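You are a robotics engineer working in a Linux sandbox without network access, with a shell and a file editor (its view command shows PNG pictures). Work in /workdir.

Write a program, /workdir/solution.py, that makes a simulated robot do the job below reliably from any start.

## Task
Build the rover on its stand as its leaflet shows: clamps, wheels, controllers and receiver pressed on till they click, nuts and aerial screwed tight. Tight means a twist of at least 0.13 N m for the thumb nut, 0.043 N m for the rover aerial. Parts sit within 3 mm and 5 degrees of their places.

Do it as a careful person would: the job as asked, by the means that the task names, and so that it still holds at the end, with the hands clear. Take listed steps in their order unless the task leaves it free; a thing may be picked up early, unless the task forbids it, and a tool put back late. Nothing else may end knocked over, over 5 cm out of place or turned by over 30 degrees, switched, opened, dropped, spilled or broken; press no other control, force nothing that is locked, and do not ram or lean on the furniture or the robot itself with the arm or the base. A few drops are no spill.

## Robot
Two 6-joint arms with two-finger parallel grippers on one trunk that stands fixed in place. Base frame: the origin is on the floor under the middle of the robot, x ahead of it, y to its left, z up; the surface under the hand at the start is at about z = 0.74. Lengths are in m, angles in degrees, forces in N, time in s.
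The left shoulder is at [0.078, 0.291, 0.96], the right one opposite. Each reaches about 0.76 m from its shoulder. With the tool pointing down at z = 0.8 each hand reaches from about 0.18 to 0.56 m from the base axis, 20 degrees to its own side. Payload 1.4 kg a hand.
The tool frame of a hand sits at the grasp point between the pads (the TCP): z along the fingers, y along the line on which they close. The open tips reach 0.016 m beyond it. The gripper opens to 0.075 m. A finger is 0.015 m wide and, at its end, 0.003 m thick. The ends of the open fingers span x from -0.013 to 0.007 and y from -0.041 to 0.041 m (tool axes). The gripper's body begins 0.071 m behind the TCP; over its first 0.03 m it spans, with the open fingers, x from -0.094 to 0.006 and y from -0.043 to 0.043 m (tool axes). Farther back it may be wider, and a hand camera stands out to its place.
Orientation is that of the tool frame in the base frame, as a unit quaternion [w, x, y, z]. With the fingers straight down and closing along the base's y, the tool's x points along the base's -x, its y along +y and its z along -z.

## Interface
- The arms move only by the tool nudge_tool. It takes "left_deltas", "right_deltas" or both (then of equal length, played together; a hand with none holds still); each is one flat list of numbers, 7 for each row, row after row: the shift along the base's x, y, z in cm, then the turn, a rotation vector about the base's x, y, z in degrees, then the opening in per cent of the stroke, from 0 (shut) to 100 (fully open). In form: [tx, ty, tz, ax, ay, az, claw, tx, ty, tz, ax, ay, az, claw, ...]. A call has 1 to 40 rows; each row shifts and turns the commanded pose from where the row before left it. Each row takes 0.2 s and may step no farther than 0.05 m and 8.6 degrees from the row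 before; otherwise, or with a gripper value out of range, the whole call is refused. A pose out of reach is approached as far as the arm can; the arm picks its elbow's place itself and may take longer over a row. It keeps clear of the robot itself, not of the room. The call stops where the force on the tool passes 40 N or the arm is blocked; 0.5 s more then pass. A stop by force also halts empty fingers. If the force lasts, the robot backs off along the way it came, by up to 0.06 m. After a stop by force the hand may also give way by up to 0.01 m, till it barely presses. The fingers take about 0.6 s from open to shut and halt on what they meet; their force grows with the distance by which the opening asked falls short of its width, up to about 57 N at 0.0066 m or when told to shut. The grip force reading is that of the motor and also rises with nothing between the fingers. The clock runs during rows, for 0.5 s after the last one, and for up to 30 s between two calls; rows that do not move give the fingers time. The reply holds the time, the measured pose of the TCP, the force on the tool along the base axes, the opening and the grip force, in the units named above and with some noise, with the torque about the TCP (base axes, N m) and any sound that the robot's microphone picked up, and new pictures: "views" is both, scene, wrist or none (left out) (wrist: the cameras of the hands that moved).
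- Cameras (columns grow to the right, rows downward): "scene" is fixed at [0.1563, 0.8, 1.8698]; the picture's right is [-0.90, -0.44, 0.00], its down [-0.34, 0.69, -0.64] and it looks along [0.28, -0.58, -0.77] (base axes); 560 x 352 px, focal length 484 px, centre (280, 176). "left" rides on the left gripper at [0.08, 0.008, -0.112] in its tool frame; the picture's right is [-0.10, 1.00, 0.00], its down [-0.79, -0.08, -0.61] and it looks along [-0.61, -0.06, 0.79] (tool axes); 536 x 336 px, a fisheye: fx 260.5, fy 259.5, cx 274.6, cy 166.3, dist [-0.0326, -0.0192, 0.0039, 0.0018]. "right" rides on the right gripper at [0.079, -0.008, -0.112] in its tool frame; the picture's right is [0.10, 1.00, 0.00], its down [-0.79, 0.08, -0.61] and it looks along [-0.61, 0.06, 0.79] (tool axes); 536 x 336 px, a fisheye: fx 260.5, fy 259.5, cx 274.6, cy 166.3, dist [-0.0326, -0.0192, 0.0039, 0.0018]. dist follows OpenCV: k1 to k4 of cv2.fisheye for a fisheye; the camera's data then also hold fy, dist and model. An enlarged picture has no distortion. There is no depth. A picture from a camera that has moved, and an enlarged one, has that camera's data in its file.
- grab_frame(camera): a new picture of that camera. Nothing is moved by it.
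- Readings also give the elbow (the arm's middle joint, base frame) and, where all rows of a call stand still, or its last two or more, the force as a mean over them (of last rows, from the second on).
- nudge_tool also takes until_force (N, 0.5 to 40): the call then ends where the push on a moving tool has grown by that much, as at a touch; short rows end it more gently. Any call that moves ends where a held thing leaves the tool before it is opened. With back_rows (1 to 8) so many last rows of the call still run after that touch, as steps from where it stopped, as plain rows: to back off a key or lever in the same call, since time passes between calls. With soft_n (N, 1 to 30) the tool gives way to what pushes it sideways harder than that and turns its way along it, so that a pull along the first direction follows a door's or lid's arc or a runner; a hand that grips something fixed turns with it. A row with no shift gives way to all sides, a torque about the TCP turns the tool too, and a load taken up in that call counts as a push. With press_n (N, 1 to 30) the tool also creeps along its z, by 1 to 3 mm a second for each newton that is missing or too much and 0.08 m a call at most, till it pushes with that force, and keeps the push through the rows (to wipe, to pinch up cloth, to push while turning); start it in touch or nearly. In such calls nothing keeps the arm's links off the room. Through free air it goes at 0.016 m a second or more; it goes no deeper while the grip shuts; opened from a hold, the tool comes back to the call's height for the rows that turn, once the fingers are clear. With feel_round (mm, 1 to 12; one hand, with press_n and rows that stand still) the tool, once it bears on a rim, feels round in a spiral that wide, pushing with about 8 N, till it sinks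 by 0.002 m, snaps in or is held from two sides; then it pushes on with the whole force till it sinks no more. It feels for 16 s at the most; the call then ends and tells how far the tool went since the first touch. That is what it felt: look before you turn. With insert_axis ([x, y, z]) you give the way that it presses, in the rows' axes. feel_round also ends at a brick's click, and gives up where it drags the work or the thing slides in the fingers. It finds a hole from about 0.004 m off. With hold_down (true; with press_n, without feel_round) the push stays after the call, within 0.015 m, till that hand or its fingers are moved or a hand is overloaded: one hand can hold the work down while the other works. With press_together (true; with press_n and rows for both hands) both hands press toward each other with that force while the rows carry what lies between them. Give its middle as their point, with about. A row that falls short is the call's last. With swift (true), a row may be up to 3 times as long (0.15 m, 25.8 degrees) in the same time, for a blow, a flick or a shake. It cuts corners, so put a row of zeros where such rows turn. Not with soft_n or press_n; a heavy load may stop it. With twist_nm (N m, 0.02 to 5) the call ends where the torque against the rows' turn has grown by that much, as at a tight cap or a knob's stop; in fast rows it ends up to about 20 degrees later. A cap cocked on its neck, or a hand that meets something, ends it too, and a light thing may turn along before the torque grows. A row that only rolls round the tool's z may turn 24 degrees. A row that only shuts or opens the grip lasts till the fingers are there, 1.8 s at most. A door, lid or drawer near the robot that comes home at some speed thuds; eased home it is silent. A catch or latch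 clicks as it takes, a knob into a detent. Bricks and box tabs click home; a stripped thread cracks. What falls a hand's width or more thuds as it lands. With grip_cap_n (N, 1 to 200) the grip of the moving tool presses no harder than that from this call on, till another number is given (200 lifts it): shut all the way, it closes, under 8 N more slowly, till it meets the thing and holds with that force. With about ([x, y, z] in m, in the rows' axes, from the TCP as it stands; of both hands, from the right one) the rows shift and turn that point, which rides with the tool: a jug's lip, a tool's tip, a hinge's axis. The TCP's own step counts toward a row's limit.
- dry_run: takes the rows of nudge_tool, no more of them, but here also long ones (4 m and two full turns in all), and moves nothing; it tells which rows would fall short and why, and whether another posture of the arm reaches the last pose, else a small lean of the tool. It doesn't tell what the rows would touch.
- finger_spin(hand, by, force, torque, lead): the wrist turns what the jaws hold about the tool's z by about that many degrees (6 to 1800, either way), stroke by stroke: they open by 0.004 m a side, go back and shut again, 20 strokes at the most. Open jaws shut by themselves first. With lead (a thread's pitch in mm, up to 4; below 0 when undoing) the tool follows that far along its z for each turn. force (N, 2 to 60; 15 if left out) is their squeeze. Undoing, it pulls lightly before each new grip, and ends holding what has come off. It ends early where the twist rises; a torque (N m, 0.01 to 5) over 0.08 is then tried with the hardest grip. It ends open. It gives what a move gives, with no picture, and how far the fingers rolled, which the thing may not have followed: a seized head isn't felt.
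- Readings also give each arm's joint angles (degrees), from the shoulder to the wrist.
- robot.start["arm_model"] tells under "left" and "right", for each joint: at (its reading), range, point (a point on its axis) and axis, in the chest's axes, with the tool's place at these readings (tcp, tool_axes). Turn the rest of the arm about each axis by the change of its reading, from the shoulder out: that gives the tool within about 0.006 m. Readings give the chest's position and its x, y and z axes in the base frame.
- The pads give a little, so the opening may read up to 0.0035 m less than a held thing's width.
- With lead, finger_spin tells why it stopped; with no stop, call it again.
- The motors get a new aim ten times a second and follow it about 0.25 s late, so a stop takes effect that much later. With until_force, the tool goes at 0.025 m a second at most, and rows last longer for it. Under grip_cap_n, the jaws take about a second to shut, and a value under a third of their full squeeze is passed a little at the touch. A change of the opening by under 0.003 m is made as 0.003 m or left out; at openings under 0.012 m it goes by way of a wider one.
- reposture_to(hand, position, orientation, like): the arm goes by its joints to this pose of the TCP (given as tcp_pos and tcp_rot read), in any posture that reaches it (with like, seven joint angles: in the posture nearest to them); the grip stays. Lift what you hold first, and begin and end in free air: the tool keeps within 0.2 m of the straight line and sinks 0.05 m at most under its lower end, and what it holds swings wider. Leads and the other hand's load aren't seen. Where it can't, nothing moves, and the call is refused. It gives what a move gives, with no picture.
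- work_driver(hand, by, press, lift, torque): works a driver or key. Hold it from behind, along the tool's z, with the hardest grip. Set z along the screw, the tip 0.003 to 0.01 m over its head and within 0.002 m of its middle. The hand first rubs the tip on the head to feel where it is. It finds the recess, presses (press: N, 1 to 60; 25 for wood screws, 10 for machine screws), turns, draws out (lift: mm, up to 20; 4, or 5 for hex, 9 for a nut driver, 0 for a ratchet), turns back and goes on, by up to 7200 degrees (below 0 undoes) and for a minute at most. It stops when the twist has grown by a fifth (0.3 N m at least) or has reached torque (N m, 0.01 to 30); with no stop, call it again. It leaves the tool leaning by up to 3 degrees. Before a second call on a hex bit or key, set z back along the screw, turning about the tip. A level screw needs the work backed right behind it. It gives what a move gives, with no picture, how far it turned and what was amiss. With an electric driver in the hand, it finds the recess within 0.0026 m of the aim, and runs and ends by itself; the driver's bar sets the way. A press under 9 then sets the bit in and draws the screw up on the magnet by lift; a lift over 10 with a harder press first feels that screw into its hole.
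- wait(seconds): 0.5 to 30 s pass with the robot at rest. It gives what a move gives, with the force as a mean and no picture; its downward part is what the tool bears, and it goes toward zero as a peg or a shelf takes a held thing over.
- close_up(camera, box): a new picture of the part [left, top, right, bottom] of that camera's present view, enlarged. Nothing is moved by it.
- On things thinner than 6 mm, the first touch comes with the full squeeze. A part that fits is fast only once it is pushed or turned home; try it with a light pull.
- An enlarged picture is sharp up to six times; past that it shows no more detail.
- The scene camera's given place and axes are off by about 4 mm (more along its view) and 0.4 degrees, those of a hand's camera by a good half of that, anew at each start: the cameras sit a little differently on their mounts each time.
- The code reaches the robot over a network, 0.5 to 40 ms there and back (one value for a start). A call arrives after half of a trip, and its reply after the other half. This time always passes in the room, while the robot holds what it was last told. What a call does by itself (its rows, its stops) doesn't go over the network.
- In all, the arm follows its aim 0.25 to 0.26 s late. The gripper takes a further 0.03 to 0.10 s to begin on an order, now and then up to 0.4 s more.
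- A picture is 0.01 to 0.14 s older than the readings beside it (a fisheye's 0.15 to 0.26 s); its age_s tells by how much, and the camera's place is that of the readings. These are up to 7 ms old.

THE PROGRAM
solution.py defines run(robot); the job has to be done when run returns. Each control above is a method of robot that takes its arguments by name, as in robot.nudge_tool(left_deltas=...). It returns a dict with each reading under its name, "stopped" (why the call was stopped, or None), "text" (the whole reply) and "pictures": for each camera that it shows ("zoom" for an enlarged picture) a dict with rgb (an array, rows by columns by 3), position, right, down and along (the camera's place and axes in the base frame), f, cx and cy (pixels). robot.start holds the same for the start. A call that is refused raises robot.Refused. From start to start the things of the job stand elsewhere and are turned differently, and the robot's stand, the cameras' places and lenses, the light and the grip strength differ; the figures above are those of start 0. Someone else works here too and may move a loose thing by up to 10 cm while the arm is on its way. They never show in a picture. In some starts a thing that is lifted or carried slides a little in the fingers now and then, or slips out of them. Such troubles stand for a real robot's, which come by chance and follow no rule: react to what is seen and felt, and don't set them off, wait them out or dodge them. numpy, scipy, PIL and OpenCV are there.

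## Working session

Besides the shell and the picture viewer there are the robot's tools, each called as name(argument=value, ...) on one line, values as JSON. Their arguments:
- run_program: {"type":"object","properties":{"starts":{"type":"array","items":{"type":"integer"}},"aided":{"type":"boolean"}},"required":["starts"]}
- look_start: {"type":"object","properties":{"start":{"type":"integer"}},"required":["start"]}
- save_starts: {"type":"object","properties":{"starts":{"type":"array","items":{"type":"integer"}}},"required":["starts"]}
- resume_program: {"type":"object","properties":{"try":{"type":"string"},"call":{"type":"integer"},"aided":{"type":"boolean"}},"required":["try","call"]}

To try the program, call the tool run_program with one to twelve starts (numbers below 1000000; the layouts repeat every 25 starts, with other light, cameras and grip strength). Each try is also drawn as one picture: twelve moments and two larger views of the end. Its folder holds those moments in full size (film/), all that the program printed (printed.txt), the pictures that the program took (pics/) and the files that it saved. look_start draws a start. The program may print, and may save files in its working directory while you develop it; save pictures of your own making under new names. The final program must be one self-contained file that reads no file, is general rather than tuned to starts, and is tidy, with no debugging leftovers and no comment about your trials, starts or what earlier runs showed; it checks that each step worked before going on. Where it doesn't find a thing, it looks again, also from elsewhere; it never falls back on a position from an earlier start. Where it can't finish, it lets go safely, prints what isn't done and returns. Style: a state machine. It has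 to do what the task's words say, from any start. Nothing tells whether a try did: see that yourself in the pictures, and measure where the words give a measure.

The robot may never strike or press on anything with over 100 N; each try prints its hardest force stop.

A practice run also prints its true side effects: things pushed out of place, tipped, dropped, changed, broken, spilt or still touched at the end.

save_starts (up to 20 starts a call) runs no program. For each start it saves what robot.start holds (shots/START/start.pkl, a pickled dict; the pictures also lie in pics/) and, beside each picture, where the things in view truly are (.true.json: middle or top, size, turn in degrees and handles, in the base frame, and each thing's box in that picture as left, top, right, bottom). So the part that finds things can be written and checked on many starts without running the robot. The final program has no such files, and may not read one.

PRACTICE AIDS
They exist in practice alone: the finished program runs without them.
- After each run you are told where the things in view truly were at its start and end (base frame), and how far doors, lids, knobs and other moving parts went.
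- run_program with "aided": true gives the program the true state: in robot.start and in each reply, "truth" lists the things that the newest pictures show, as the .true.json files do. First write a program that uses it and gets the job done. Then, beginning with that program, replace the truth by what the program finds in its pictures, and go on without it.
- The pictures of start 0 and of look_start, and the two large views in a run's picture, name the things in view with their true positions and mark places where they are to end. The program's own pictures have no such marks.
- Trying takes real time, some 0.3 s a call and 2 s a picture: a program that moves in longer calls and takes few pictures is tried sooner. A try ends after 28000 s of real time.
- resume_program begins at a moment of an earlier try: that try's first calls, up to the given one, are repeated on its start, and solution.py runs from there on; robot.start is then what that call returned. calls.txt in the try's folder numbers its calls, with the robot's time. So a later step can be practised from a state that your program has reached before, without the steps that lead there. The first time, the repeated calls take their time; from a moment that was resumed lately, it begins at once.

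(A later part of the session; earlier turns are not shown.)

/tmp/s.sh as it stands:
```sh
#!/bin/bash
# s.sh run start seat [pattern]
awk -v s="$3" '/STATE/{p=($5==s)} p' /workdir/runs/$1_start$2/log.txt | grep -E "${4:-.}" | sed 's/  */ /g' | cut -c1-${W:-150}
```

run_program(starts=[110,111,112,113,114,115,117,118,119,120,121,123])

```text
start 110: the program ran to its end; ended at 2419 s after 1436 calls; force stops 0; side effects: none; picture: runs/036_start110/film.png
truly, at the start (base frame, m): gear motor middle [0.348, -0.01, 0.75], turned 67.0 degrees; gear motor middle [0.603, -0.195, 0.75], turned 88.0 degrees; gear motor middle [0.607, 0.101, 0.75], turned 127.0 degrees; gear motor middle [0.513, -0.234, 0.75], turned 62.0 degrees; rover battery middle [0.763, 0.188, 0.749], turned -165.0 degrees; rover deck middle [0.553, -0.531, 0.747], turned -79.0 degrees; rover wheel middle [0.509, 0.178, 0.772], turned 122.0 degrees; rover wheel middle [0.422, -0.379, 0.772], turned 100.0 degrees; rover wheel middle [0.501, 0.23, 0.772], turned 122.0 degrees; rover wheel middle [0.417, -0.43, 0.772], turned 100.0 degrees; motor clamp middle [0.314, 0.199, 0.748], turned -114.0 degrees; thumb nut middle [0.457, 0.331, 0.746], turned 162.0 degrees; motor clamp middle [0.679, -0.154, 0.748], turned -105.0 degrees; thumb nut middle [0.582, -0.295, 0.746], turned 167.0 degrees; motor controller middle [0.387, -0.135, 0.748], turned -58.0 degrees; motor controller middle [0.449, -0.176, 0.748], turned 114.0 degrees
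truly, at the end (base frame, m): gear motor middle [0.612, -0.039, 0.783], turned 89.0 degrees; gear motor middle [0.613, -0.109, 0.783], turned 92.0 degrees; gear motor middle [0.488, -0.04, 0.783], turned 89.0 degrees; gear motor middle [0.489, -0.11, 0.783], turned 92.0 degrees; rover battery middle [0.551, -0.074, 0.782], turned 90.0 degrees; rover deck middle [0.55, -0.075, 0.815], turned -89.0 degrees; rover wheel middle [0.612, -0.011, 0.783], turned 180.0 degrees; rover wheel middle [0.489, -0.138, 0.783], turned 1.0 degrees; rover wheel middle [0.488, -0.012, 0.783], turned 180.0 degrees; rover wheel middle [0.613, -0.138, 0.783], turned 1.0 degrees; motor clamp middle [0.613, -0.075, 0.792], turned 90.0 degrees; thumb nut middle [0.507, -0.075, 0.818], turned -74.0 degrees; motor clamp middle [0.489, -0.077, 0.802], turned 103.0 degrees; thumb nut middle [0.594, -0.075, 0.816], turned -26.0 degrees; motor controller middle [0.534, -0.075, 0.82], turned -90.0 degrees; motor controller middle [0.566, -0.074, 0.819], turned 90.0 degrees
SKIPPED 5 clamp
The rover is built.

start 111: the program ran to its end; ended at 1998 s after 1101 calls; force stops 0; side effects: none; picture: runs/036_start111/film.png
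truly, at the start (base frame, m): gear motor middle [0.58, -0.001, 0.75], turned 106.0 degrees; gear motor middle [0.37, -0.25, 0.75], turned 102.0 degrees; gear motor middle [0.516, 0.018, 0.75], turned 91.0 degrees; gear motor middle [0.471, -0.354, 0.75], turned 106.0 degrees; rover battery middle [0.375, -0.019, 0.749], turned 36.0 degrees; rover deck middle [0.625, -0.665, 0.747], turned -138.0 degrees; rover wheel middle [0.51, 0.091, 0.772], turned 123.0 degrees; rover wheel middle [0.485, -0.434, 0.772], turned 109.0 degrees; rover wheel middle [0.501, 0.142, 0.772], turned 123.0 degrees; rover wheel middle [0.487, -0.486, 0.772], turned 109.0 degrees; motor clamp middle [0.413, 0.209, 0.748], turned -147.0 degrees; thumb nut middle [0.482, -0.076, 0.746], turned 48.0 degrees; motor clamp middle [0.595, -0.31, 0.748], turned -68.0 degrees; thumb nut middle [0.663, -0.463, 0.746], turned 170.0 degrees; motor controller middle [0.435, -0.237, 0.748], turned 119.0 degrees; motor controller middle [0.317, -0.42, 0.748], turned -145.0 degrees
truly, at the end (base frame, m): gear motor middle [0.489, -0.209, 0.783], turned -88.0 degrees; gear motor middle [0.613, -0.139, 0.783], turned 0.0 degrees; gear motor middle [0.489, -0.14, 0.783], turned 89.0 degrees; gear motor middle [0.613, -0.209, 0.783], turned 91.0 degrees; rover battery middle [0.55, -0.175, 0.782], turned -90.0 degrees; rover deck middle [0.55, -0.175, 0.813], turned -90.0 degrees; rover wheel middle [0.613, -0.111, 0.783], turned 180.0 degrees; rover wheel middle [0.489, -0.238, 0.783], turned 3.0 degrees; rover wheel middle [0.488, -0.112, 0.783], turned 179.0 degrees; rover wheel middle [0.613, -0.237, 0.783], turned 2.0 degrees; motor clamp middle [0.613, -0.174, 0.792], turned 91.0 degrees; thumb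 nut middle [0.594, -0.174, 0.815], turned -19.0 degrees; motor clamp middle [0.489, -0.174, 0.792], turned 90.0 degrees; thumb nut middle [0.507, -0.174, 0.815], turned 147.0 degrees; motor controller middle [0.566, -0.175, 0.818], turned 90.0 degrees; motor controller middle [0.534, -0.175, 0.818], turned -90.0 degrees
The rover is built.

start 112: the program ran to its end; ended at 2250 s after 1252 calls; force stops 0; side effects: none; picture: runs/036_start112/film.png
truly, at the start (base frame, m): gear motor middle [0.438, 0.152, 0.75], turned 114.0 degrees; gear motor middle [0.403, -0.222, 0.75], turned 118.0 degrees; gear motor middle [0.543, 0.154, 0.75], turned 85.0 degrees; gear motor middle [0.639, -0.13, 0.75], turned 124.0 degrees; rover battery middle [0.31, 0.352, 0.749], turned -16.0 degrees; rover deck middle [0.376, -0.413, 0.747], turned 20.0 degrees; rover wheel middle [0.481, 0.226, 0.772], turned 114.0 degrees; rover wheel middle [0.532, -0.301, 0.772], turned 93.0 degrees; rover wheel middle [0.481, 0.278, 0.772], turned 114.0 degrees; rover wheel middle [0.52, -0.352, 0.772], turned 93.0 degrees; motor clamp middle [0.771, 0.226, 0.748], turned -82.0 degrees; thumb nut middle [0.334, 0.043, 0.746], turned 150.0 degrees; motor clamp middle [0.409, -0.126, 0.748], turned 168.0 degrees; thumb nut middle [0.561, -0.136, 0.746], turned -35.0 degrees; motor controller middle [0.479, -0.441, 0.748], turned -132.0 degrees; motor controller middle [0.492, -0.161, 0.748], turned 1.0 degrees
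truly, at the end (base frame, m): gear motor middle [0.612, 0.011, 0.783], turned 89.0 degrees; gear motor middle [0.612, -0.059, 0.783], turned 91.0 degrees; gear motor middle [0.489, 0.011, 0.783], turned 90.0 degrees; gear motor middle [0.488, -0.059, 0.783], turned 90.0 degrees; rover battery middle [0.55, -0.024, 0.782], turned -90.0 degrees; rover deck middle [0.55, -0.025, 0.813], turned -90.0 degrees; rover wheel middle [0.612, 0.039, 0.783], turned 179.0 degrees; rover wheel middle [0.613, -0.087, 0.783], turned 1.0 degrees; rover wheel middle [0.489, 0.039, 0.783], turned 179.0 degrees; rover wheel middle [0.488, -0.087, 0.783], turned 0.0 degrees; motor clamp middle [0.489, -0.024, 0.792], turned 90.0 degrees; thumb nut middle [0.507, -0.024, 0.815], turned 57.0 degrees; motor clamp middle [0.613, -0.024, 0.792], turned 90.0 degrees; thumb nut middle [0.594, -0.024, 0.815], turned -67.0 degrees; motor controller middle [0.534, -0.025, 0.818], turned -90.0 degrees; motor controller middle [0.566, -0.025, 0.818], turned -90.0 degrees
The rover is built.

start 113: the program ran to its end; ended at 1994 s after 1069 calls; force stops 0; side effects: none; picture: runs/036_start113/film.png
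truly, at the start (base frame, m): gear motor middle [0.342, -0.068, 0.75], turned 101.0 degrees; gear motor middle [0.571, -0.25, 0.75], turned 87.0 degrees; gear motor middle [0.644, -0.025, 0.75], turned 59.0 degrees; gear motor middle [0.432, -0.31, 0.75], turned 88.0 degrees; rover battery middle [0.356, 0.067, 0.749], turned -147.0 degrees; rover deck middle [0.609, -0.597, 0.747], turned 78.0 degrees; rover wheel middle [0.483, 0.134, 0.772], turned 110.0 degrees; rover wheel middle [0.514, -0.393, 0.772], turned 111.0 degrees; rover wheel middle [0.485, 0.186, 0.772], turned 110.0 degrees; rover wheel middle [0.519, -0.445, 0.772], turned 111.0 degrees; motor clamp middle [0.602, 0.222, 0.751], turned 100.0 degrees; thumb nut middle [0.635, 0.043, 0.746], turned 83.0 degrees; motor clamp middle [0.346, -0.367, 0.748], turned 20.0 degrees; thumb nut middle [0.471, -0.233, 0.746], turned -85.0 degrees; motor controller middle [0.732, -0.396, 0.748], turned -107.0 degrees; motor controller middle [0.41, -0.129, 0.748], turned -107.0 degrees
truly, at the end (base frame, m): gear motor middle [0.489, -0.089, 0.783], turned 90.0 degrees; gear motor middle [0.612, -0.159, 0.783], turned 89.0 degrees; gear motor middle [0.488, -0.159, 0.783], turned 179.0 degrees; gear motor middle [0.612, -0.09, 0.783], turned 0.0 degrees; rover battery middle [0.55, -0.124, 0.782], turned 89.0 degrees; rover deck middle [0.55, -0.125, 0.813], turned -90.0 degrees; rover wheel middle [0.613, -0.061, 0.783], turned 179.0 degrees; rover wheel middle [0.488, -0.188, 0.783], turned 2.0 degrees; rover wheel middle [0.489, -0.061, 0.783], turned 179.0 degrees; rover wheel middle [0.612, -0.188, 0.783], turned 1.0 degrees; motor clamp middle [0.488, -0.124, 0.792], turned 90.0 degrees; thumb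 nut middle [0.507, -0.124, 0.815], turned 65.0 degrees; motor clamp middle [0.612, -0.125, 0.792], turned 91.0 degrees; thumb nut middle [0.594, -0.125, 0.815], turned -130.0 degrees; motor controller middle [0.534, -0.125, 0.818], turned -91.0 degrees; motor controller middle [0.566, -0.126, 0.818], turned -90.0 degrees
Setback: the fingers missed the deck
The rover is built.

start 114: the program ran to its end; ended at 2100 s after 1166 calls; force stops 0; side effects: none; picture: runs/036_start114/film.png
truly, at the start (base frame, m): gear motor middle [0.365, 0.114, 0.75], turned 124.0 degrees; gear motor middle [0.392, -0.136, 0.75], turned 114.0 degrees; gear motor middle [0.528, 0.185, 0.75], turned 61.0 degrees; gear motor middle [0.487, -0.094, 0.75], turned 100.0 degrees; rover battery middle [0.394, 0.011, 0.749], turned 163.0 degrees; rover deck middle [0.676, -0.443, 0.747], turned 36.0 degrees; rover wheel middle [0.527, 0.287, 0.772], turned 115.0 degrees; rover wheel middle [0.477, -0.22, 0.772], turned 105.0 degrees; rover wheel middle [0.525, 0.339, 0.772], turned 115.0 degrees; rover wheel middle [0.477, -0.272, 0.772], turned 105.0 degrees; motor clamp middle [0.351, 0.22, 0.748], turned -105.0 degrees; thumb nut middle [0.466, 0.231, 0.746], turned 99.0 degrees; motor clamp middle [0.679, -0.29, 0.748], turned -129.0 degrees; thumb nut middle [0.587, -0.121, 0.746], turned 31.0 degrees; motor controller middle [0.412, -0.068, 0.748], turned 88.0 degrees; motor controller middle [0.612, -0.061, 0.748], turned 150.0 degrees
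truly, at the end (base frame, m): gear motor middle [0.612, 0.061, 0.783], turned 91.0 degrees; gear motor middle [0.613, -0.008, 0.783], turned 91.0 degrees; gear motor middle [0.488, 0.06, 0.783], turned 91.0 degrees; gear motor middle [0.489, -0.01, 0.783], turned 91.0 degrees; rover battery middle [0.551, 0.026, 0.782], turned -89.0 degrees; rover deck middle [0.55, 0.026, 0.813], turned -89.0 degrees; rover wheel middle [0.612, 0.089, 0.783], turned 180.0 degrees; rover wheel middle [0.613, -0.037, 0.783], turned 2.0 degrees; rover wheel middle [0.488, 0.088, 0.783], turned -180.0 degrees; rover wheel middle [0.49, -0.038, 0.783], turned 1.0 degrees; motor clamp middle [0.612, 0.026, 0.792], turned 91.0 degrees; thumb nut middle [0.594, 0.026, 0.815], turned 26.0 degrees; motor clamp middle [0.488, 0.025, 0.792], turned 89.0 degrees; thumb nut middle [0.507, 0.025, 0.815], turned 43.0 degrees; motor controller middle [0.566, 0.026, 0.818], turned 90.0 degrees; motor controller middle [0.534, 0.026, 0.818], turned 90.0 degrees
Setback: the receiver sits badly in the fingers
The rover is built.

start 115: the program ran to its end; ended at 1905 s after 1065 calls; force stops 0; side effects: none; picture: runs/036_start115/film.png
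truly, at the start (base frame, m): gear motor middle [0.47, 0.085, 0.75], turned 71.0 degrees; gear motor middle [0.457, -0.29, 0.75], turned 90.0 degrees; gear motor middle [0.616, 0.064, 0.75], turned 65.0 degrees; gear motor middle [0.553, -0.249, 0.75], turned 68.0 degrees; rover battery middle [0.37, 0.017, 0.749], turned -28.0 degrees; rover deck middle [0.382, -0.438, 0.747], turned 137.0 degrees; rover wheel middle [0.527, 0.187, 0.772], turned 111.0 degrees; rover wheel middle [0.56, -0.355, 0.772], turned 107.0 degrees; rover wheel middle [0.529, 0.239, 0.772], turned 111.0 degrees; rover wheel middle [0.561, -0.407, 0.772], turned 107.0 degrees; motor clamp middle [0.644, 0.125, 0.748], turned -179.0 degrees; thumb nut middle [0.445, 0.404, 0.746], turned 44.0 degrees; motor clamp middle [0.375, -0.122, 0.748], turned -5.0 degrees; thumb nut middle [0.62, -0.183, 0.746], turned 131.0 degrees; motor controller middle [0.384, -0.296, 0.748], turned -148.0 degrees; motor controller middle [0.689, -0.215, 0.748], turned -89.0 degrees
truly, at the end (base frame, m): gear motor middle [0.612, -0.041, 0.783], turned 93.0 degrees; gear motor middle [0.488, -0.039, 0.783], turned -87.0 degrees; gear motor middle [0.487, -0.109, 0.783], turned 179.0 degrees; gear motor middle [0.611, -0.111, 0.783], turned 86.0 degrees; rover battery middle [0.55, -0.075, 0.782], turned -91.0 degrees; rover deck middle [0.549, -0.076, 0.813], turned -91.0 degrees; rover wheel middle [0.612, -0.012, 0.783], turned 112.0 degrees; rover wheel middle [0.487, -0.137, 0.783], turned 0.0 degrees; rover wheel middle [0.488, -0.011, 0.783], turned 179.0 degrees; rover wheel middle [0.611, -0.139, 0.783], turned 173.0 degrees; motor clamp middle [0.612, -0.076, 0.792], turned 89.0 degrees; thumb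 nut middle [0.506, -0.074, 0.815], turned -83.0 degrees; motor clamp middle [0.488, -0.074, 0.792], turned 88.0 degrees; thumb nut middle [0.593, -0.075, 0.815], turned 142.0 degrees; motor controller middle [0.565, -0.076, 0.818], turned -91.0 degrees; motor controller middle [0.533, -0.075, 0.818], turned -91.0 degrees
The rover is built.

start 117: the program ran to its end; ended at 1976 s after 1057 calls; force stops 0; side effects: none; picture: runs/036_start117/film.png
truly, at the start (base frame, m): gear motor middle [0.405, 0.046, 0.75], turned 71.0 degrees; gear motor middle [0.483, -0.242, 0.75], turned 91.0 degrees; gear motor middle [0.548, 0.034, 0.75], turned 125.0 degrees; gear motor middle [0.528, -0.292, 0.75], turned 70.0 degrees; rover battery middle [0.628, 0.281, 0.749], turned -164.0 degrees; rover deck middle [0.56, -0.605, 0.747], turned -26.0 degrees; rover wheel middle [0.49, 0.143, 0.772], turned 113.0 degrees; rover wheel middle [0.482, -0.378, 0.772], turned 105.0 degrees; rover wheel middle [0.49, 0.195, 0.772], turned 113.0 degrees; rover wheel middle [0.481, -0.43, 0.772], turned 105.0 degrees; motor clamp middle [0.372, -0.175, 0.748], turned 175.0 degrees; thumb nut middle [0.409, 0.216, 0.746], turned -155.0 degrees; motor clamp middle [0.628, -0.387, 0.752], turned 165.0 degrees; thumb nut middle [0.587, -0.298, 0.746], turned -7.0 degrees; motor controller middle [0.5, -0.056, 0.748], turned -115.0 degrees; motor controller middle [0.637, -0.231, 0.748], turned 169.0 degrees
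truly, at the end (base frame, m): gear motor middle [0.612, -0.089, 0.783], turned 89.0 degrees; gear motor middle [0.489, -0.089, 0.783], turned -91.0 degrees; gear motor middle [0.489, -0.159, 0.783], turned -89.0 degrees; gear motor middle [0.613, -0.16, 0.783], turned 91.0 degrees; rover battery middle [0.551, -0.124, 0.782], turned 90.0 degrees; rover deck middle [0.55, -0.125, 0.813], turned -90.0 degrees; rover wheel middle [0.613, -0.061, 0.783], turned 1.0 degrees; rover wheel middle [0.489, -0.187, 0.783], turned 4.0 degrees; rover wheel middle [0.489, -0.061, 0.783], turned 174.0 degrees; rover wheel middle [0.613, -0.188, 0.783], turned 0.0 degrees; motor clamp middle [0.613, -0.125, 0.792], turned 90.0 degrees; thumb nut middle [0.507, -0.124, 0.815], turned 148.0 degrees; motor clamp middle [0.489, -0.124, 0.792], turned 90.0 degrees; thumb nut middle [0.594, -0.124, 0.815], turned 10.0 degrees; motor controller middle [0.566, -0.125, 0.818], turned -90.0 degrees; motor controller middle [0.534, -0.125, 0.818], turned -91.0 degrees
The rover is built.

start 118: the program ran to its end; ended at 2453 s after 1301 calls; force stops 0; side effects: none; picture: runs/036_start118/film.png
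truly, at the start (base frame, m): gear motor middle [0.403, 0.03, 0.75], turned 95.0 degrees; gear motor middle [0.391, -0.177, 0.75], turned 82.0 degrees; gear motor middle [0.49, 0.097, 0.75], turned 58.0 degrees; gear motor middle [0.495, -0.182, 0.75], turned 57.0 degrees; rover battery middle [0.581, 0.087, 0.749], turned 172.0 degrees; rover deck middle [0.729, -0.501, 0.747], turned -118.0 degrees; rover wheel middle [0.492, 0.207, 0.772], turned 111.0 degrees; rover wheel middle [0.451, -0.343, 0.772], turned 114.0 degrees; rover wheel middle [0.494, 0.259, 0.772], turned 111.0 degrees; rover wheel middle [0.459, -0.394, 0.772], turned 114.0 degrees; motor clamp middle [0.702, 0.263, 0.748], turned 21.0 degrees; thumb nut middle [0.669, 0.323, 0.746], turned 60.0 degrees; motor clamp middle [0.583, -0.184, 0.748], turned -108.0 degrees; thumb nut middle [0.264, -0.169, 0.746], turned -8.0 degrees; motor controller middle [0.474, 0.015, 0.748], turned 0.0 degrees; motor controller middle [0.647, -0.283, 0.748], turned 89.0 degrees
truly, at the end (base frame, m): gear motor middle [0.612, -0.039, 0.783], turned 90.0 degrees; gear motor middle [0.489, -0.11, 0.783], turned 90.0 degrees; gear motor middle [0.488, -0.04, 0.783], turned 90.0 degrees; gear motor middle [0.612, -0.109, 0.783], turned 90.0 degrees; rover battery middle [0.551, -0.075, 0.782], turned 90.0 degrees; rover deck middle [0.55, -0.075, 0.813], turned -90.0 degrees; rover wheel middle [0.612, -0.011, 0.783], turned 179.0 degrees; rover wheel middle [0.489, -0.138, 0.783], turned 1.0 degrees; rover wheel middle [0.488, -0.011, 0.783], turned 179.0 degrees; rover wheel middle [0.612, -0.137, 0.783], turned 1.0 degrees; motor clamp middle [0.489, -0.074, 0.792], turned 90.0 degrees; thumb nut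 middle [0.507, -0.074, 0.815], turned -19.0 degrees; motor clamp middle [0.613, -0.074, 0.792], turned 91.0 degrees; thumb nut middle [0.594, -0.074, 0.815], turned 90.0 degrees; motor controller middle [0.534, -0.075, 0.818], turned -90.0 degrees; motor controller middle [0.566, -0.075, 0.818], turned 90.0 degrees
Setback: the receiver sits badly in the fingers
The rover is built.

start 119: the program ran to its end; ended at 2152 s after 1168 calls; force stops 0; side effects: none; picture: runs/036_start119/film.png
truly, at the start (base frame, m): gear motor middle [0.405, -0.067, 0.75], turned 86.0 degrees; gear motor middle [0.344, -0.22, 0.75], turned 85.0 degrees; gear motor middle [0.558, 0.015, 0.75], turned 108.0 degrees; gear motor middle [0.439, -0.275, 0.75], turned 54.0 degrees; rover battery middle [0.654, -0.071, 0.749], turned -82.0 degrees; rover deck middle [0.519, -0.66, 0.747], turned 53.0 degrees; rover wheel middle [0.506, 0.097, 0.772], turned 115.0 degrees; rover wheel middle [0.503, -0.451, 0.772], turned 107.0 degrees; rover wheel middle [0.505, 0.149, 0.772], turned 115.0 degrees; rover wheel middle [0.504, -0.503, 0.772], turned 107.0 degrees; motor clamp middle [0.385, 0.087, 0.748], turned -130.0 degrees; thumb nut middle [0.497, -0.072, 0.746], turned 51.0 degrees; motor clamp middle [0.73, -0.463, 0.748], turned -103.0 degrees; thumb nut middle [0.541, -0.332, 0.746], turned 38.0 degrees; motor controller middle [0.315, -0.454, 0.748], turned -130.0 degrees; motor controller middle [0.656, -0.342, 0.748], turned -143.0 degrees
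truly, at the end (base frame, m): gear motor middle [0.612, -0.141, 0.783], turned 91.0 degrees; gear motor middle [0.489, -0.139, 0.783], turned -89.0 degrees; gear motor middle [0.487, -0.209, 0.783], turned -94.0 degrees; gear motor middle [0.611, -0.211, 0.783], turned 87.0 degrees; rover battery middle [0.55, -0.175, 0.782], turned -91.0 degrees; rover deck middle [0.55, -0.176, 0.813], turned -91.0 degrees; rover wheel middle [0.489, -0.11, 0.783], turned 175.0 degrees; rover wheel middle [0.613, -0.113, 0.783], turned -7.0 degrees; rover wheel middle [0.486, -0.237, 0.783], turned -174.0 degrees; rover wheel middle [0.61, -0.239, 0.783], turned 178.0 degrees; motor clamp middle [0.612, -0.176, 0.792], turned 89.0 degrees; thumb nut middle [0.506, -0.174, 0.815], turned 0.0 degrees; motor clamp middle [0.488, -0.174, 0.792], turned 88.0 degrees; thumb nut middle [0.593, -0.176, 0.815], turned 83.0 degrees; motor controller middle [0.566, -0.176, 0.818], turned -91.0 degrees; motor controller middle [0.534, -0.175, 0.818], turned -91.0 degrees
The rover is built.

start 120: the program ran to its end; ended at 2180 s after 1231 calls; force stops 0; side effects: none; picture: runs/036_start120/film.png
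truly, at the start (base frame, m): gear motor middle [0.462, 0.112, 0.75], turned 72.0 degrees; gear motor middle [0.455, -0.192, 0.75], turned 88.0 degrees; gear motor middle [0.573, 0.097, 0.75], turned 102.0 degrees; gear motor middle [0.61, -0.229, 0.75], turned 74.0 degrees; rover battery middle [0.386, -0.094, 0.749], turned 5.0 degrees; rover deck middle [0.404, -0.54, 0.747], turned 48.0 degrees; rover wheel middle [0.489, 0.19, 0.772], turned 119.0 degrees; rover wheel middle [0.46, -0.356, 0.772], turned 114.0 degrees; rover wheel middle [0.483, 0.241, 0.772], turned 119.0 degrees; rover wheel middle [0.468, -0.407, 0.772], turned 114.0 degrees; motor clamp middle [0.651, 0.032, 0.748], turned -61.0 degrees; thumb nut middle [0.315, 0.026, 0.746], turned -8.0 degrees; motor clamp middle [0.687, -0.42, 0.748], turned 164.0 degrees; thumb nut middle [0.516, -0.211, 0.746], turned -89.0 degrees; motor controller middle [0.473, 0.041, 0.748], turned -9.0 degrees; motor controller middle [0.581, 0.035, 0.748], turned 85.0 degrees
truly, at the end (base frame, m): gear motor middle [0.613, -0.041, 0.783], turned 91.0 degrees; gear motor middle [0.611, -0.111, 0.783], turned 87.0 degrees; gear motor middle [0.489, -0.039, 0.783], turned 91.0 degrees; gear motor middle [0.488, -0.108, 0.783], turned 87.0 degrees; rover battery middle [0.55, -0.075, 0.782], turned -91.0 degrees; rover deck middle [0.549, -0.076, 0.813], turned -91.0 degrees; rover wheel middle [0.613, -0.012, 0.783], turned 178.0 degrees; rover wheel middle [0.487, -0.137, 0.783], turned 4.0 degrees; rover wheel middle [0.489, -0.01, 0.783], turned 178.0 degrees; rover wheel middle [0.611, -0.139, 0.783], turned -1.0 degrees; motor clamp middle [0.488, -0.074, 0.792], turned 89.0 degrees; thumb nut middle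 [0.507, -0.074, 0.815], turned -120.0 degrees; motor clamp middle [0.612, -0.076, 0.792], turned 89.0 degrees; thumb nut middle [0.594, -0.076, 0.815], turned -139.0 degrees; motor controller middle [0.533, -0.075, 0.818], turned -91.0 degrees; motor controller middle [0.565, -0.076, 0.818], turned 89.0 degrees
The rover is built.

start 121: the program ran to its end; ended at 2220 s after 1330 calls; force stops 0; side effects: none; picture: runs/036_start121/film.png
truly, at the start (base frame, m): gear motor middle [0.449, 0.112, 0.75], turned 52.0 degrees; gear motor middle [0.586, -0.199, 0.75], turned 115.0 degrees; gear motor middle [0.53, 0.099, 0.75], turned 122.0 degrees; gear motor middle [0.505, -0.134, 0.75], turned 55.0 degrees; rover battery middle [0.373, 0.072, 0.749], turned 29.0 degrees; rover deck middle [0.492, -0.5, 0.747], turned -128.0 degrees; rover wheel middle [0.478, 0.254, 0.772], turned 116.0 degrees; rover wheel middle [0.474, -0.274, 0.772], turned 102.0 degrees; rover wheel middle [0.475, 0.306, 0.772], turned 116.0 degrees; rover wheel middle [0.471, -0.326, 0.772], turned 102.0 degrees; motor clamp middle [0.656, 0.144, 0.748], turned 74.0 degrees; thumb nut middle [0.466, 0.167, 0.746], turned 6.0 degrees; motor clamp middle [0.628, -0.295, 0.751], turned -29.0 degrees; thumb nut middle [0.372, -0.119, 0.746], turned 70.0 degrees; motor controller middle [0.591, -0.134, 0.748], turned -108.0 degrees; motor controller middle [0.603, 0.058, 0.748], turned -8.0 degrees
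truly, at the end (base frame, m): gear motor middle [0.487, 0.009, 0.783], turned 91.0 degrees; gear motor middle [0.489, -0.061, 0.783], turned 91.0 degrees; gear motor middle [0.612, 0.011, 0.783], turned 92.0 degrees; gear motor middle [0.613, -0.058, 0.783], turned 91.0 degrees; rover battery middle [0.55, -0.025, 0.782], turned -89.0 degrees; rover deck middle [0.55, -0.024, 0.813], turned -89.0 degrees; rover wheel middle [0.611, 0.039, 0.783], turned -179.0 degrees; rover wheel middle [0.614, -0.087, 0.783], turned 4.0 degrees; rover wheel middle [0.487, 0.038, 0.783], turned 179.0 degrees; rover wheel middle [0.489, -0.089, 0.783], turned 179.0 degrees; motor clamp middle [0.488, -0.026, 0.792], turned 92.0 degrees; thumb nut middle [0.507, -0.026, 0.815], turned -74.0 degrees; motor clamp middle [0.612, -0.024, 0.793], turned 91.0 degrees; thumb nut middle [0.594, -0.024, 0.815], turned -3.0 degrees; motor controller middle [0.534, -0.024, 0.818], turned -89.0 degrees; motor controller middle [0.566, -0.024, 0.818], turned 91.0 degrees
The rover is built.

start 123: the program ran to its end; ended at 2291 s after 1223 calls; force stops 0; side effects: none; picture: runs/036_start123/film.png
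truly, at the start (base frame, m): gear motor middle [0.485, 0.077, 0.75], turned 101.0 degrees; gear motor middle [0.483, -0.162, 0.75], turned 77.0 degrees; gear motor middle [0.533, 0.154, 0.75], turned 79.0 degrees; gear motor middle [0.638, -0.204, 0.75], turned 115.0 degrees; rover battery middle [0.319, 0.248, 0.749], turned -119.0 degrees; rover deck middle [0.481, -0.416, 0.747], turned 85.0 degrees; rover wheel middle [0.522, 0.237, 0.772], turned 118.0 degrees; rover wheel middle [0.53, -0.276, 0.772], turned 101.0 degrees; rover wheel middle [0.517, 0.289, 0.772], turned 118.0 degrees; rover wheel middle [0.526, -0.328, 0.772], turned 101.0 degrees; motor clamp middle [0.586, 0.101, 0.748], turned 90.0 degrees; thumb nut middle [0.365, -0.022, 0.746], turned -133.0 degrees; motor clamp middle [0.401, -0.236, 0.748], turned 22.0 degrees; thumb nut middle [0.629, -0.112, 0.746], turned -36.0 degrees; motor controller middle [0.641, 0.047, 0.748], turned -98.0 degrees; motor controller middle [0.547, -0.148, 0.748], turned 110.0 degrees
truly, at the end (base frame, m): gear motor middle [0.612, 0.01, 0.783], turned 89.0 degrees; gear motor middle [0.612, -0.059, 0.783], turned 90.0 degrees; gear motor middle [0.489, 0.011, 0.783], turned 90.0 degrees; gear motor middle [0.488, -0.059, 0.783], turned 90.0 degrees; rover battery middle [0.55, -0.025, 0.782], turned 90.0 degrees; rover deck middle [0.551, -0.024, 0.813], turned -90.0 degrees; rover wheel middle [0.613, 0.039, 0.783], turned 141.0 degrees; rover wheel middle [0.612, -0.088, 0.783], turned 177.0 degrees; rover wheel middle [0.489, 0.039, 0.783], turned 3.0 degrees; rover wheel middle [0.488, -0.087, 0.783], turned 174.0 degrees; motor clamp middle [0.488, -0.024, 0.792], turned 90.0 degrees; thumb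 nut middle [0.507, -0.024, 0.815], turned 144.0 degrees; motor clamp middle [0.612, -0.025, 0.792], turned 89.0 degrees; thumb nut middle [0.594, -0.025, 0.815], turned -22.0 degrees; motor controller middle [0.535, -0.025, 0.818], turned -89.0 degrees; motor controller middle [0.567, -0.024, 0.818], turned 90.0 degrees
Setback: the seat of the motor cannot be seen
The rover is built.
```

```bash
cd /workdir; W=170 bash /tmp/s.sh 036 110 5 | head -220
```

```text
[284 532s] STATE plan 5 clamp
[284 532s] ROUTE right 8.8 staged 2.21 [ 647.38 -201.13 747.05]
[284 532s] STATE inspect 5 clamp
[286 539s] see holder found 0.73 sure 0.69 surprise 2.2 moved [ 0.34 -0.03 0.55 -2.53 0.96 -0.44]
[286 539s] see aerial found 0.95 sure 0.81 surprise 0.1 moved [-0.21 -0.19 -0. 0.23 0.02 -0.06]
[286 539s] see clamp found 0.81 sure 0.64 surprise 6.7 moved [ 0.03 -0.85 0.05 0.16 1.12 -1.53]
[286 539s] evidence clamp 0.9 0.87
[286 539s] STATE plan 5 clamp
[286 539s] ROUTE right 8.8 staged 2.21 [ 647.54 -200.02 746.47]
[286 539s] STATE take 5 clamp
[290 546s] see clamp found 0.81 sure 0.58 surprise 4.3 moved [-0.08 -0.42 -0.2 1. -1.15 -2.02]
[290 546s] evidence clamp 1.77 0.92
[296 553s] grip 8.1 for 8.8 [-0.03 -0.02 -0. 0.9 0.32 0.58]
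[300 557s] see clamp found 0.88 sure 0.73 surprise 10.1 moved [ 1.49 -0.14 -0.83 1.52 2.19 0.25]
[300 557s] see clamp found 0.89 sure 0.74 surprise 3.2 moved [ 1.7 0.04 -0.88 1.96 2.92 0.16]
[300 557s] STATE stage 5 clamp
[302 564s] see clamp found 0.87 sure 0.73 surprise 8.2 moved [-0.78 -0.95 -0.42 1.3 -2.13 -0.25]
[302 564s] see clamp found 0.9 sure 0.76 surprise 0.2 moved [ 0.14 0.02 0.33 0.62 -0.48 -0.55]
[307 571s] STATE plan 5 clamp
[307 571s] ROUTE right 8.8 0.66 [ 480.15 -247.93 745.68]
[307 571s] STATE inspect 5 clamp
[310 579s] see clamp found 0.92 sure 0.89 surprise 0.5 moved [-0.13 0.06 0.48 0.89 0.02 0.78]
[310 579s] evidence clamp 2.42 0.85
[310 579s] STATE plan 5 clamp
[310 579s] ROUTE right 8.8 0.65 [ 481.04 -247.92 748.78]
[310 579s] STATE take 5 clamp
[313 582s] see clamp found 0.98 sure 0.95 surprise 0.5 moved [-0.04 0.25 -0.17 0.49 0.19 -0. ]
[313 582s] evidence clamp 2.35 0.91
[317 587s] grip 7.9 for 8.8 [-0.03 0.23 0.07 -0.54 0.2 0.06]
[320 590s] see clamp found 0.96 sure 0.88 surprise 3.4 moved [-0.25 1.3 0.41 -0.01 0.33 -0.61]
[320 590s] STATE fit 5 clamp
[322 595s] see clamp found 0.91 sure 0.77 surprise 2.3 moved [-0.38 -0.08 1.04 1.46 -0.19 -0.3 ]
[322 595s] see clamp found 0.91 sure 0.8 surprise 1.6 moved [-0.29 0.27 -0.89 1.74 -0.6 -0.76]
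[322 595s] see chassis found 0.62 sure 0.0 surprise 24.2 moved [ 0.31 -0.16 -0.04 -2.12 3.65 -2.48]
[322 595s] aim 34.83 [ 2.74 -5.09 0. ] room 22.9 7.38
[324 598s] see clamp found 0.72 sure 0.66 surprise 3.0 moved [ 0.28 -0.27 2.01 0.37 0.52 0.59]
[324 598s] see clamp found 0.84 sure 0.78 surprise 6.5 moved [ 0.67 1.42 2.95 5.96 0.82 -1.74]
[324 598s] see chassis found 0.64 sure 0.0 surprise 20.9 moved [ 0.21 -0.06 -0.1 -2.79 2.72 -1.52]
[324 598s] aim 7.83 [7.12 2.07 0. ] room 19.02 8.7
[326 602s] advance 1.57 [-0.13 0.21 0. ]
[327 604s] advance 1.57 [0.04 0.39 0. ]
[328 604s] pushed (3,) 1.2 [0.07 1. 0. ]
[333 609s] advance 1.2 [1.51 1.69 0. ]
[334 610s] pushed (3,) 0.83 [1.65 1.86 0. ]
[337 611s] see clamp found 0.77 sure 0.69 surprise 5.5 moved [ 0.01 0.18 0.12 1.8 -0.06 -0.49]
[337 611s] see clamp found 0.86 sure 0.81 surprise 6.3 moved [-0.18 0.22 -1.1 5.32 -0.11 -1.12]
[337 611s] see chassis found 0.55 sure 0.0 surprise 1.1 moved [ 0.12 0.12 -0.03 -2.56 1.39 -1.06]
[337 611s] aim 0.29 [7.01 1.86 0. ] room 19.4 10.06
[340 618s] STATE check 5 clamp
[341 618s] see chassis found 0.48 sure 0.0 surprise 0.8 moved [ 0.14 0.14 -0.15 -2.4 0.21 -0.17]
[341 618s] see clamp found 0.49 sure 0.39 surprise 9.6 moved [ 4.82 -0.17 0.74 0.24 -0.37 9.08]
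[341 618s] see clamp found 0.59 sure 0.58 surprise 9.7 moved [ 0.04 -0.1 -1.39 -3.28 -2.75 1.28]
[341 618s] see clamp found 0.64 sure 0.58 surprise 2.7 moved [-0.1 10.78 -5.51 -0.3 -3.72 0.64]
[341 618s] MISFIT clamp [ 4.09 -1.08 9.13] 10.72 0.58
[343 625s] see chassis found 0.72 sure 0.0 surprise 5.8 moved [-0.05 0.04 0.27 -1.11 0.02 -0.07]
[343 625s] see clamp found 0.54 sure 0.41 surprise 9.8 moved [ 4.47 4.43 -3.97 0.36 -0.91 3.06]
[343 625s] see clamp found 0.6 sure 0.46 surprise 18.7 moved [-2.22 -3.88 -2.98 -5.41 -0.71 0.61]
[343 625s] see clamp found 0.64 sure 0.48 surprise 2.8 moved [-4.76 -3.11 -4.61 -6.53 -0.98 2.15]
[343 625s] MISFIT clamp [ 0.35 -0.92 7.62] 6.3 0.41
[343 625s] STATE fasten 5 clamp
[345 631s] see chassis found 0.71 sure 0.0 surprise 2.6 moved [-0.03 0.02 0.11 -0.23 -0.74 -0.42]
[349 638s] press [ 0. 0. -12.] 0.0 [ 0.16 -0.89 -0.04 1.39 -0.06 10.23] [-2.8 -1.4 8.9]
[350 641s] press [ 0. 0. -18.] 0.0 [ 0.23 -0.39 0.22 1.39 0.88 10.72] [4.8 3. 8.2]
[351 644s] press [ 0. 0. -24.] 0.0 [ 0.58 -0.53 -0.07 1.64 0.98 10.4 ] [-6.8 -2.3 6. ]
[352 646s] press [ 0.7 -0. -28. ] 0.0 [ 0.38 -0.23 -0.05 2.2 1.06 10.28] [3.6 2. 9.5]
[353 648s] ! nudge_tool stopped: stopped in row 7 (right hand): the arm was blocked (hand on something outside); the commanded pose is now the measured one
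[357 653s] STATE check 5 clamp
[358 653s] see chassis found 0.71 sure 0.0 surprise 1.6 moved [ 0.02 -0. 0.04 0.52 -0.05 0.56]
[358 653s] see clamp found 0.63 sure 0.44 surprise 19.7 moved [ 2.43 10.04 0.51 1.27 -0.54 4.45]
[358 653s] see clamp found 0.73 sure 0.52 surprise 19.2 moved [-0.52 8.24 -2.15 4.76 0.37 -0.1 ]
[358 653s] see clamp found 0.81 sure 0.61 surprise 3.9 moved [ 0.76 6.83 -1.01 7.13 0.77 -3.22]
[358 653s] MISFIT clamp [ 7.13 0.72 -3.23] 6.87 0.61
[360 657s] see chassis found 0.74 sure 0.0 surprise 1.6 moved [-0.02 0.06 0.05 -0.67 -0.19 -0.35]
[360 657s] see clamp found 0.67 sure 0.46 surprise 17.5 moved [ 1.63 10.16 -0.12 1.05 -0.46 4.56]
[360 657s] see clamp found 0.8 sure 0.59 surprise 3.8 moved [ 3.58 0.81 2.82 -0.19 0.42 0.31]
[360 657s] see clamp found 0.82 sure 0.63 surprise 1.0 moved [ 5.97 0.34 4.62 0.74 0.74 -0.87]
[360 657s] MISFIT clamp [ 6.94 1.13 -2.91] 8.73 0.59
[360 657s] STATE fasten 5 clamp
[362 663s] see chassis found 0.75 sure 0.0 surprise 1.5 moved [-0.06 0. 0.09 -0.06 0.97 -0.16]
[369 672s] press [ 0. 0. -12.] 0.0 [ -1.94 5.28 0.08 -19.06 -6.88 -27.25] [-7.4 -2.3 -1.5]
[372 677s] STATE check 5 clamp
[373 677s] see chassis found 0.64 sure 0.0 surprise 1.6 moved [ 0.01 0.04 -0.09 0.76 -0.29 0.03]
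[373 677s] see clamp found 0.48 sure 0.15 surprise 52.9 moved [-3.39 3.93 -1.27 -4.01 1.15 -3.09]
[373 677s] see clamp found 0.52 sure 0.16 surprise 12.8 moved [-0.39 3.71 -0.42 -4.88 1.16 0.02]
[373 677s] see clamp found 0.67 sure 0.63 surprise 13.1 moved [ 0.37 -15.86 11.78 12.35 1.75 -4.38]
[373 677s] MISFIT clamp [12.36 1.69 -4.37] 15.83 0.63
[375 682s] see chassis found 0.73 sure 0.0 surprise 1.7 moved [ 0.02 0.03 0.06 -0.88 0.28 -0.02]
[375 682s] see clamp found 0.27 sure 0.22 surprise 26.5 moved [-6.1 5.22 -3.34 1.71 -1.69 5.13]
[375 682s] see clamp found 0.86 sure 0.85 surprise 65.5 moved [ 5.3 -20.74 0.8 -1.66 -1.7 8.43]
[375 682s] MISFIT clamp [10.69 0.01 4.06] 37.17 0.85
[375 682s] STATE plan 5 clamp
[375 682s] ROUTE left 8.8 staged 2.18 [501.8 -69.19 796.91]
[375 682s] STATE take 5 clamp
[381 700s] see clamp found 0.38 sure 0.26 surprise 13.4 moved [ 0.64 -5.87 -0.09 3.55 0.23 -3.26]
[381 700s] see clamp found 0.54 sure 0.36 surprise 20.6 moved [-6.89 27.05 -0.39 -7.19 12.63 4.86]
[381 700s] evidence clamp 2.41 -0.07
[381 700s] STATE search 5 clamp
[384 711s] see round found 0.0 sure 0.0 surprise 0.0 moved [0. 0. 0. 0. 0. 0.]
[398 719s] see round found 0.0 sure 0.0 surprise 0.0 moved [0. 0. 0. 0. 0. 0.]
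[401 724s] see round found 0.0 sure 0.0 surprise 0.0 moved [0. 0. 0. 0. 0. 0.]
[401 724s] found clamp [528.6 45.99 747.96] 0.45
[401 724s] STATE plan 5 clamp
[401 724s] ROUTE left 8.8 1.38 [528.6 45.99 747.96]
[401 724s] STATE inspect 5 clamp
[405 736s] see clamp found 0.08 sure 0.0 surprise 0.4 moved [-0.01 -0.04 0.52 4.45 -2.12 0.1 ]
[405 736s] see clamp found 0.2 sure 0.0 surprise 18.1 moved [ -2.26 -13.13 -11.79 0.68 -34.26 3.07]
[407 740s] see clamp found 0.09 sure 0.0 surprise 3.2 moved [ 0.04 -0.01 -8.37 -2.54 -4.43 -0.15]
[407 740s] see clamp found 0.3 sure 0.02 surprise 22.8 moved [-15.9 -6.34 -24.09 10.68 -32.28 -1.54]
[407 740s] STATE search 5 clamp
[409 743s] see round found 0.0 sure 0.0 surprise 0.0 moved [0. 0. 0. 0. 0. 0.]
[412 750s] see round found 0.0 sure 0.0 surprise 0.0 moved [0. 0. 0. 0. 0. 0.]
[415 755s] see round found 0.0 sure 0.0 surprise 0.0 moved [0. 0. 0. 0. 0. 0.]
[415 755s] found clamp [530.17 46.83 747.99] 0.45
[415 755s] STATE plan 5 clamp
[415 755s] ROUTE left 8.8 1.41 [530.17 46.83 747.99]
[415 755s] STATE inspect 5 clamp
[420 767s] see clamp found 0.09 sure 0.0 surprise 0.9 moved [ 0. -0.02 -2.58 5.37 -3.11 0.08]
[420 767s] see clamp found 0.19 sure 0.0 surprise 21.3 moved [ 2.69 -16.57 -13.7 -1.13 -32.88 5.06]
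[422 771s] see clamp found 0.09 sure 0.0 surprise 3.5 moved [ 0.04 -0.01 -8.74 -2.41 -5.17 0.02]
[422 771s] see clamp found 0.33 sure 0.02 surprise 27.6 moved [-16.87 -1.1 -26.06 0.88 -26.78 9.31]
[422 771s] STATE search 5 clamp
[424 774s] see round found 0.0 sure 0.0 surprise 0.0 moved [0. 0. 0. 0. 0. 0.]
[438 783s] see round found 0.0 sure 0.0 surprise 0.0 moved [0. 0. 0. 0. 0. 0.]
[441 787s] see round found 0.0 sure 0.0 surprise 0.0 moved [0. 0. 0. 0. 0. 0.]
[444 792s] see round found 0.0 sure 0.0 surprise 0.0 moved [0. 0. 0. 0. 0. 0.]
[447 796s] see round found 0.0 sure 0.0 surprise 0.0 moved [0. 0. 0. 0. 0. 0.]
[449 798s] see round found 0.0 sure 0.0 surprise 0.0 moved [0. 0. 0. 0. 0. 0.]
[451 801s] see round found 0.0 sure 0.0 surprise 0.0 moved [0. 0. 0. 0. 0. 0.]
[453 804s] see round found 0.0 sure 0.0 surprise 0.0 moved [0. 0. 0. 0. 0. 0.]
[455 808s] see round found 0.0 sure 0.0 surprise 0.0 moved [0. 0. 0. 0. 0. 0.]
[458 811s] see round found 0.0 sure 0.0 surprise 0.0 moved [0. 0. 0. 0. 0. 0.]
[461 820s] see round found 0.0 sure 0.0 surprise 0.0 moved [0. 0. 0. 0. 0. 0.]
[464 824s] see round found 0.0 sure 0.0 surprise 0.0 moved [0. 0. 0. 0. 0. 0.]
[464 824s] found clamp [ 514.95 -185.19 747.96] 0.34
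[464 824s] STATE plan 5 clamp
[464 824s] ROUTE right 8.8 1.17 [ 514.95 -185.19 747.96]
[464 824s] STATE inspect 5 clamp
[468 835s] see clamp found 0.12 sure 0.0 surprise 9.3 moved [ 0.03 0.03 -10.28 14.94 9.62 0.39]
[468 835s] see clamp found 0.16 sure 0.0 surprise 4.8 moved [ 0.24 3.37 -12.66 15.34 8.25 1.89]
[470 839s] see clamp found 0.13 sure 0.0 surprise 20.1 moved [-0.07 -0.09 16.28 5.71 23.08 0.86]
[470 839s] see clamp found 0.17 sure 0.0 surprise 19.5 moved [-17.51 2.99 16.87 6.16 29.82 4.02]
[470 839s] STATE search 5 clamp
[472 843s] see round found 0.0 sure 0.0 surprise 0.0 moved [0. 0. 0. 0. 0. 0.]
[474 846s] see round found 0.0 sure 0.0 surprise 0.0 moved [0. 0. 0. 0. 0. 0.]
[477 851s] see round found 0.0 sure 0.0 surprise 0.0 moved [0. 0. 0. 0. 0. 0.]
[481 856s] see round found 0.0 sure 0.0 surprise 0.0 moved [0. 0. 0. 0. 0. 0.]
[481 856s] found clamp [662.52 -36.3 748.14] 0.29
[481 856s] STATE plan 5 clamp
[481 856s] STATE drag 5 clamp
[485 867s] see clamp found 0.1 sure 0.0 surprise 4.1 moved [-0.04 0.01 9.75 -2.44 -2.39 0.14]
[485 867s] see clamp found 0.27 sure 0.01 surprise 33.2 moved [ 6.35 1.43 7.68 14.46 -17.79 15.76]
[488 873s] see clamp found 0.21 sure 0.01 surprise 5.1 moved [ 0.01 0.04 -0.57 -8.77 -15.76 -0.13]
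[488 873s] see clamp found 0.48 sure 0.07 surprise 10.2 moved [ 0.1 -6.45 -1.36 -10.94 -27.92 -0.81]
[488 873s] STATE search 5 clamp
[491 879s] see round found 0.0 sure 0.0 surprise 0.0 moved [0. 0. 0. 0. 0. 0.]
[505 888s] see round found 0.0 sure 0.0 surprise 0.0 moved [0. 0. 0. 0. 0. 0.]
[508 892s] see round found 0.0 sure 0.0 surprise 0.0 moved [0. 0. 0. 0. 0. 0.]
[508 892s] found clamp [677.7 15.46 747.95] 0.45
[508 892s] STATE plan 5 clamp
[508 892s] STATE drag 5 clamp
[512 904s] see clamp found 0.2 sure 0.0 surprise 19.4 moved [-0.14 -0.1 -1.81 32.52 -6.39 1.64]
[512 904s] see clamp found 0.43 sure 0.05 surprise 15.4 moved [ -4.78 -10.84 -4.19 24.74 -3.07 7.49]
[515 909s] see clamp found 0.18 sure 0.0 surprise 10.5 moved [-0.05 -0.02 0.93 22.75 -9.98 1.11]
[515 909s] see clamp found 0.34 sure 0.02 surprise 13.4 moved [-3.53 15.04 -5.62 16.98 -4.4 6.71]
[515 909s] STATE search 5 clamp
[517 914s] see round found 0.0 sure 0.0 surprise 0.0 moved [0. 0. 0. 0. 0. 0.]
[520 921s] see round found 0.0 sure 0.0 surprise 0.0 moved [0. 0. 0. 0. 0. 0.]
[524 927s] see round found 0.0 sure 0.0 surprise 0.0 moved [0. 0. 0. 0. 0. 0.]
[527 932s] see round found 0.0 sure 0.0 surprise 0.0 moved [0. 0. 0. 0. 0. 0.]
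[530 935s] see round found 0.0 sure 0.0 surprise 0.0 moved [0. 0. 0. 0. 0. 0.]
[532 938s] see round found 0.0 sure 0.0 surprise 0.0 moved [0. 0. 0. 0. 0. 0.]
[534 941s] see round found 0.0 sure 0.0 surprise 0.0 moved [0. 0. 0. 0. 0. 0.]
[536 944s] see round found 0.0 sure 0.0 surprise 0.0 moved [0. 0. 0. 0. 0. 0.]
[538 947s] see round found 0.0 sure 0.0 surprise 0.0 moved [0. 0. 0. 0. 0. 0.]
[541 950s] see round found 0.0 sure 0.0 surprise 0.0 moved [0. 0. 0. 0. 0. 0.]
[544 960s] see round found 0.0 sure 0.0 surprise 0.0 moved [0. 0. 0. 0. 0. 0.]
[547 964s] see round found 0.0 sure 0.0 surprise 0.0 moved [0. 0. 0. 0. 0. 0.]
[549 968s] see round found 0.0 sure 0.0 surprise 0.0 moved [0. 0. 0. 0. 0. 0.]
[552 971s] see round found 0.0 sure 0.0 surprise 0.0 moved [0. 0. 0. 0. 0. 0.]
[554 974s] see round found 0.0 sure 0.0 surprise 0.0 moved [0. 0. 0. 0. 0. 0.]
[557 978s] see round found 0.0 sure 0.0 surprise 0.0 moved [0. 0. 0. 0. 0. 0.]
[560 982s] see round found 0.0 sure 0.0 surprise 0.0 moved [0. 0. 0. 0. 0. 0.]
[562 985s] see round found 0.0 sure 0.0 surprise 0.0 moved [0. 0. 0. 0. 0. 0.]
[564 988s] see round found 0.0 sure 0.0 surprise 0.0 moved [0. 0. 0. 0. 0. 0.]
[581 1006s] see round found 0.0 sure 0.0 surprise 0.0 moved [0. 0. 0. 0. 0. 0.]
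[584 1011s] see round found 0.0 sure 0.0 surprise 0.0 moved [0. 0. 0. 0. 0. 0.]
[587 1015s] see round found 0.0 sure 0.0 surprise 0.0 moved [0. 0. 0. 0. 0. 0.]
[590 1018s] see round found 0.0 sure 0.0 surprise 0.0 moved [0. 0. 0. 0. 0. 0.]
[592 1021s] see round found 0.0 sure 0.0 surprise 0.0 moved [0. 0. 0. 0. 0. 0.]
[594 1024s] see round found 0.0 sure 0.0 surprise 0.0 moved [0. 0. 0. 0. 0. 0.]
[596 1028s] see round found 0.0 sure 0.0 surprise 0.0 moved [0. 0. 0. 0. 0. 0.]
[598 1031s] see round found 0.0 sure 0.0 surprise 0.0 moved [0. 0. 0. 0. 0. 0.]
[601 1034s] see round found 0.0 sure 0.0 surprise 0.0 moved [0. 0. 0. 0. 0. 0.]
[604 1044s] see round found 0.0 sure 0.0 surprise 0.0 moved [0. 0. 0. 0. 0. 0.]
[607 1047s] see round found 0.0 sure 0.0 surprise 0.0 moved [0. 0. 0. 0. 0. 0.]
[609 1052s] see round found 0.0 sure 0.0 surprise 0.0 moved [0. 0. 0. 0. 0. 0.]
[611 1054s] see round found 0.0 sure 0.0 surprise 0.0 moved [0. 0. 0. 0. 0. 0.]
[613 1057s] see round found 0.0 sure 0.0 surprise 0.0 moved [0. 0. 0. 0. 0. 0.]
[616 1061s] see round found 0.0 sure 0.0 surprise 0.0 moved [0. 0. 0. 0. 0. 0.]
[620 1065s] see round found 0.0 sure 0.0 surprise 0.0 moved [0. 0. 0. 0. 0. 0.]
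[622 1069s] see round found 0.0 sure 0.0 surprise 0.0 moved [0. 0. 0. 0. 0. 0.]
[624 1072s] see round found 0.0 sure 0.0 surprise 0.0 moved [0. 0. 0. 0. 0. 0.]
[624 1072s] STATE finish 5 clamp
[624 1072s] SKIPPED 5 clamp
[624 1072s] STATE choose 5 clamp
```

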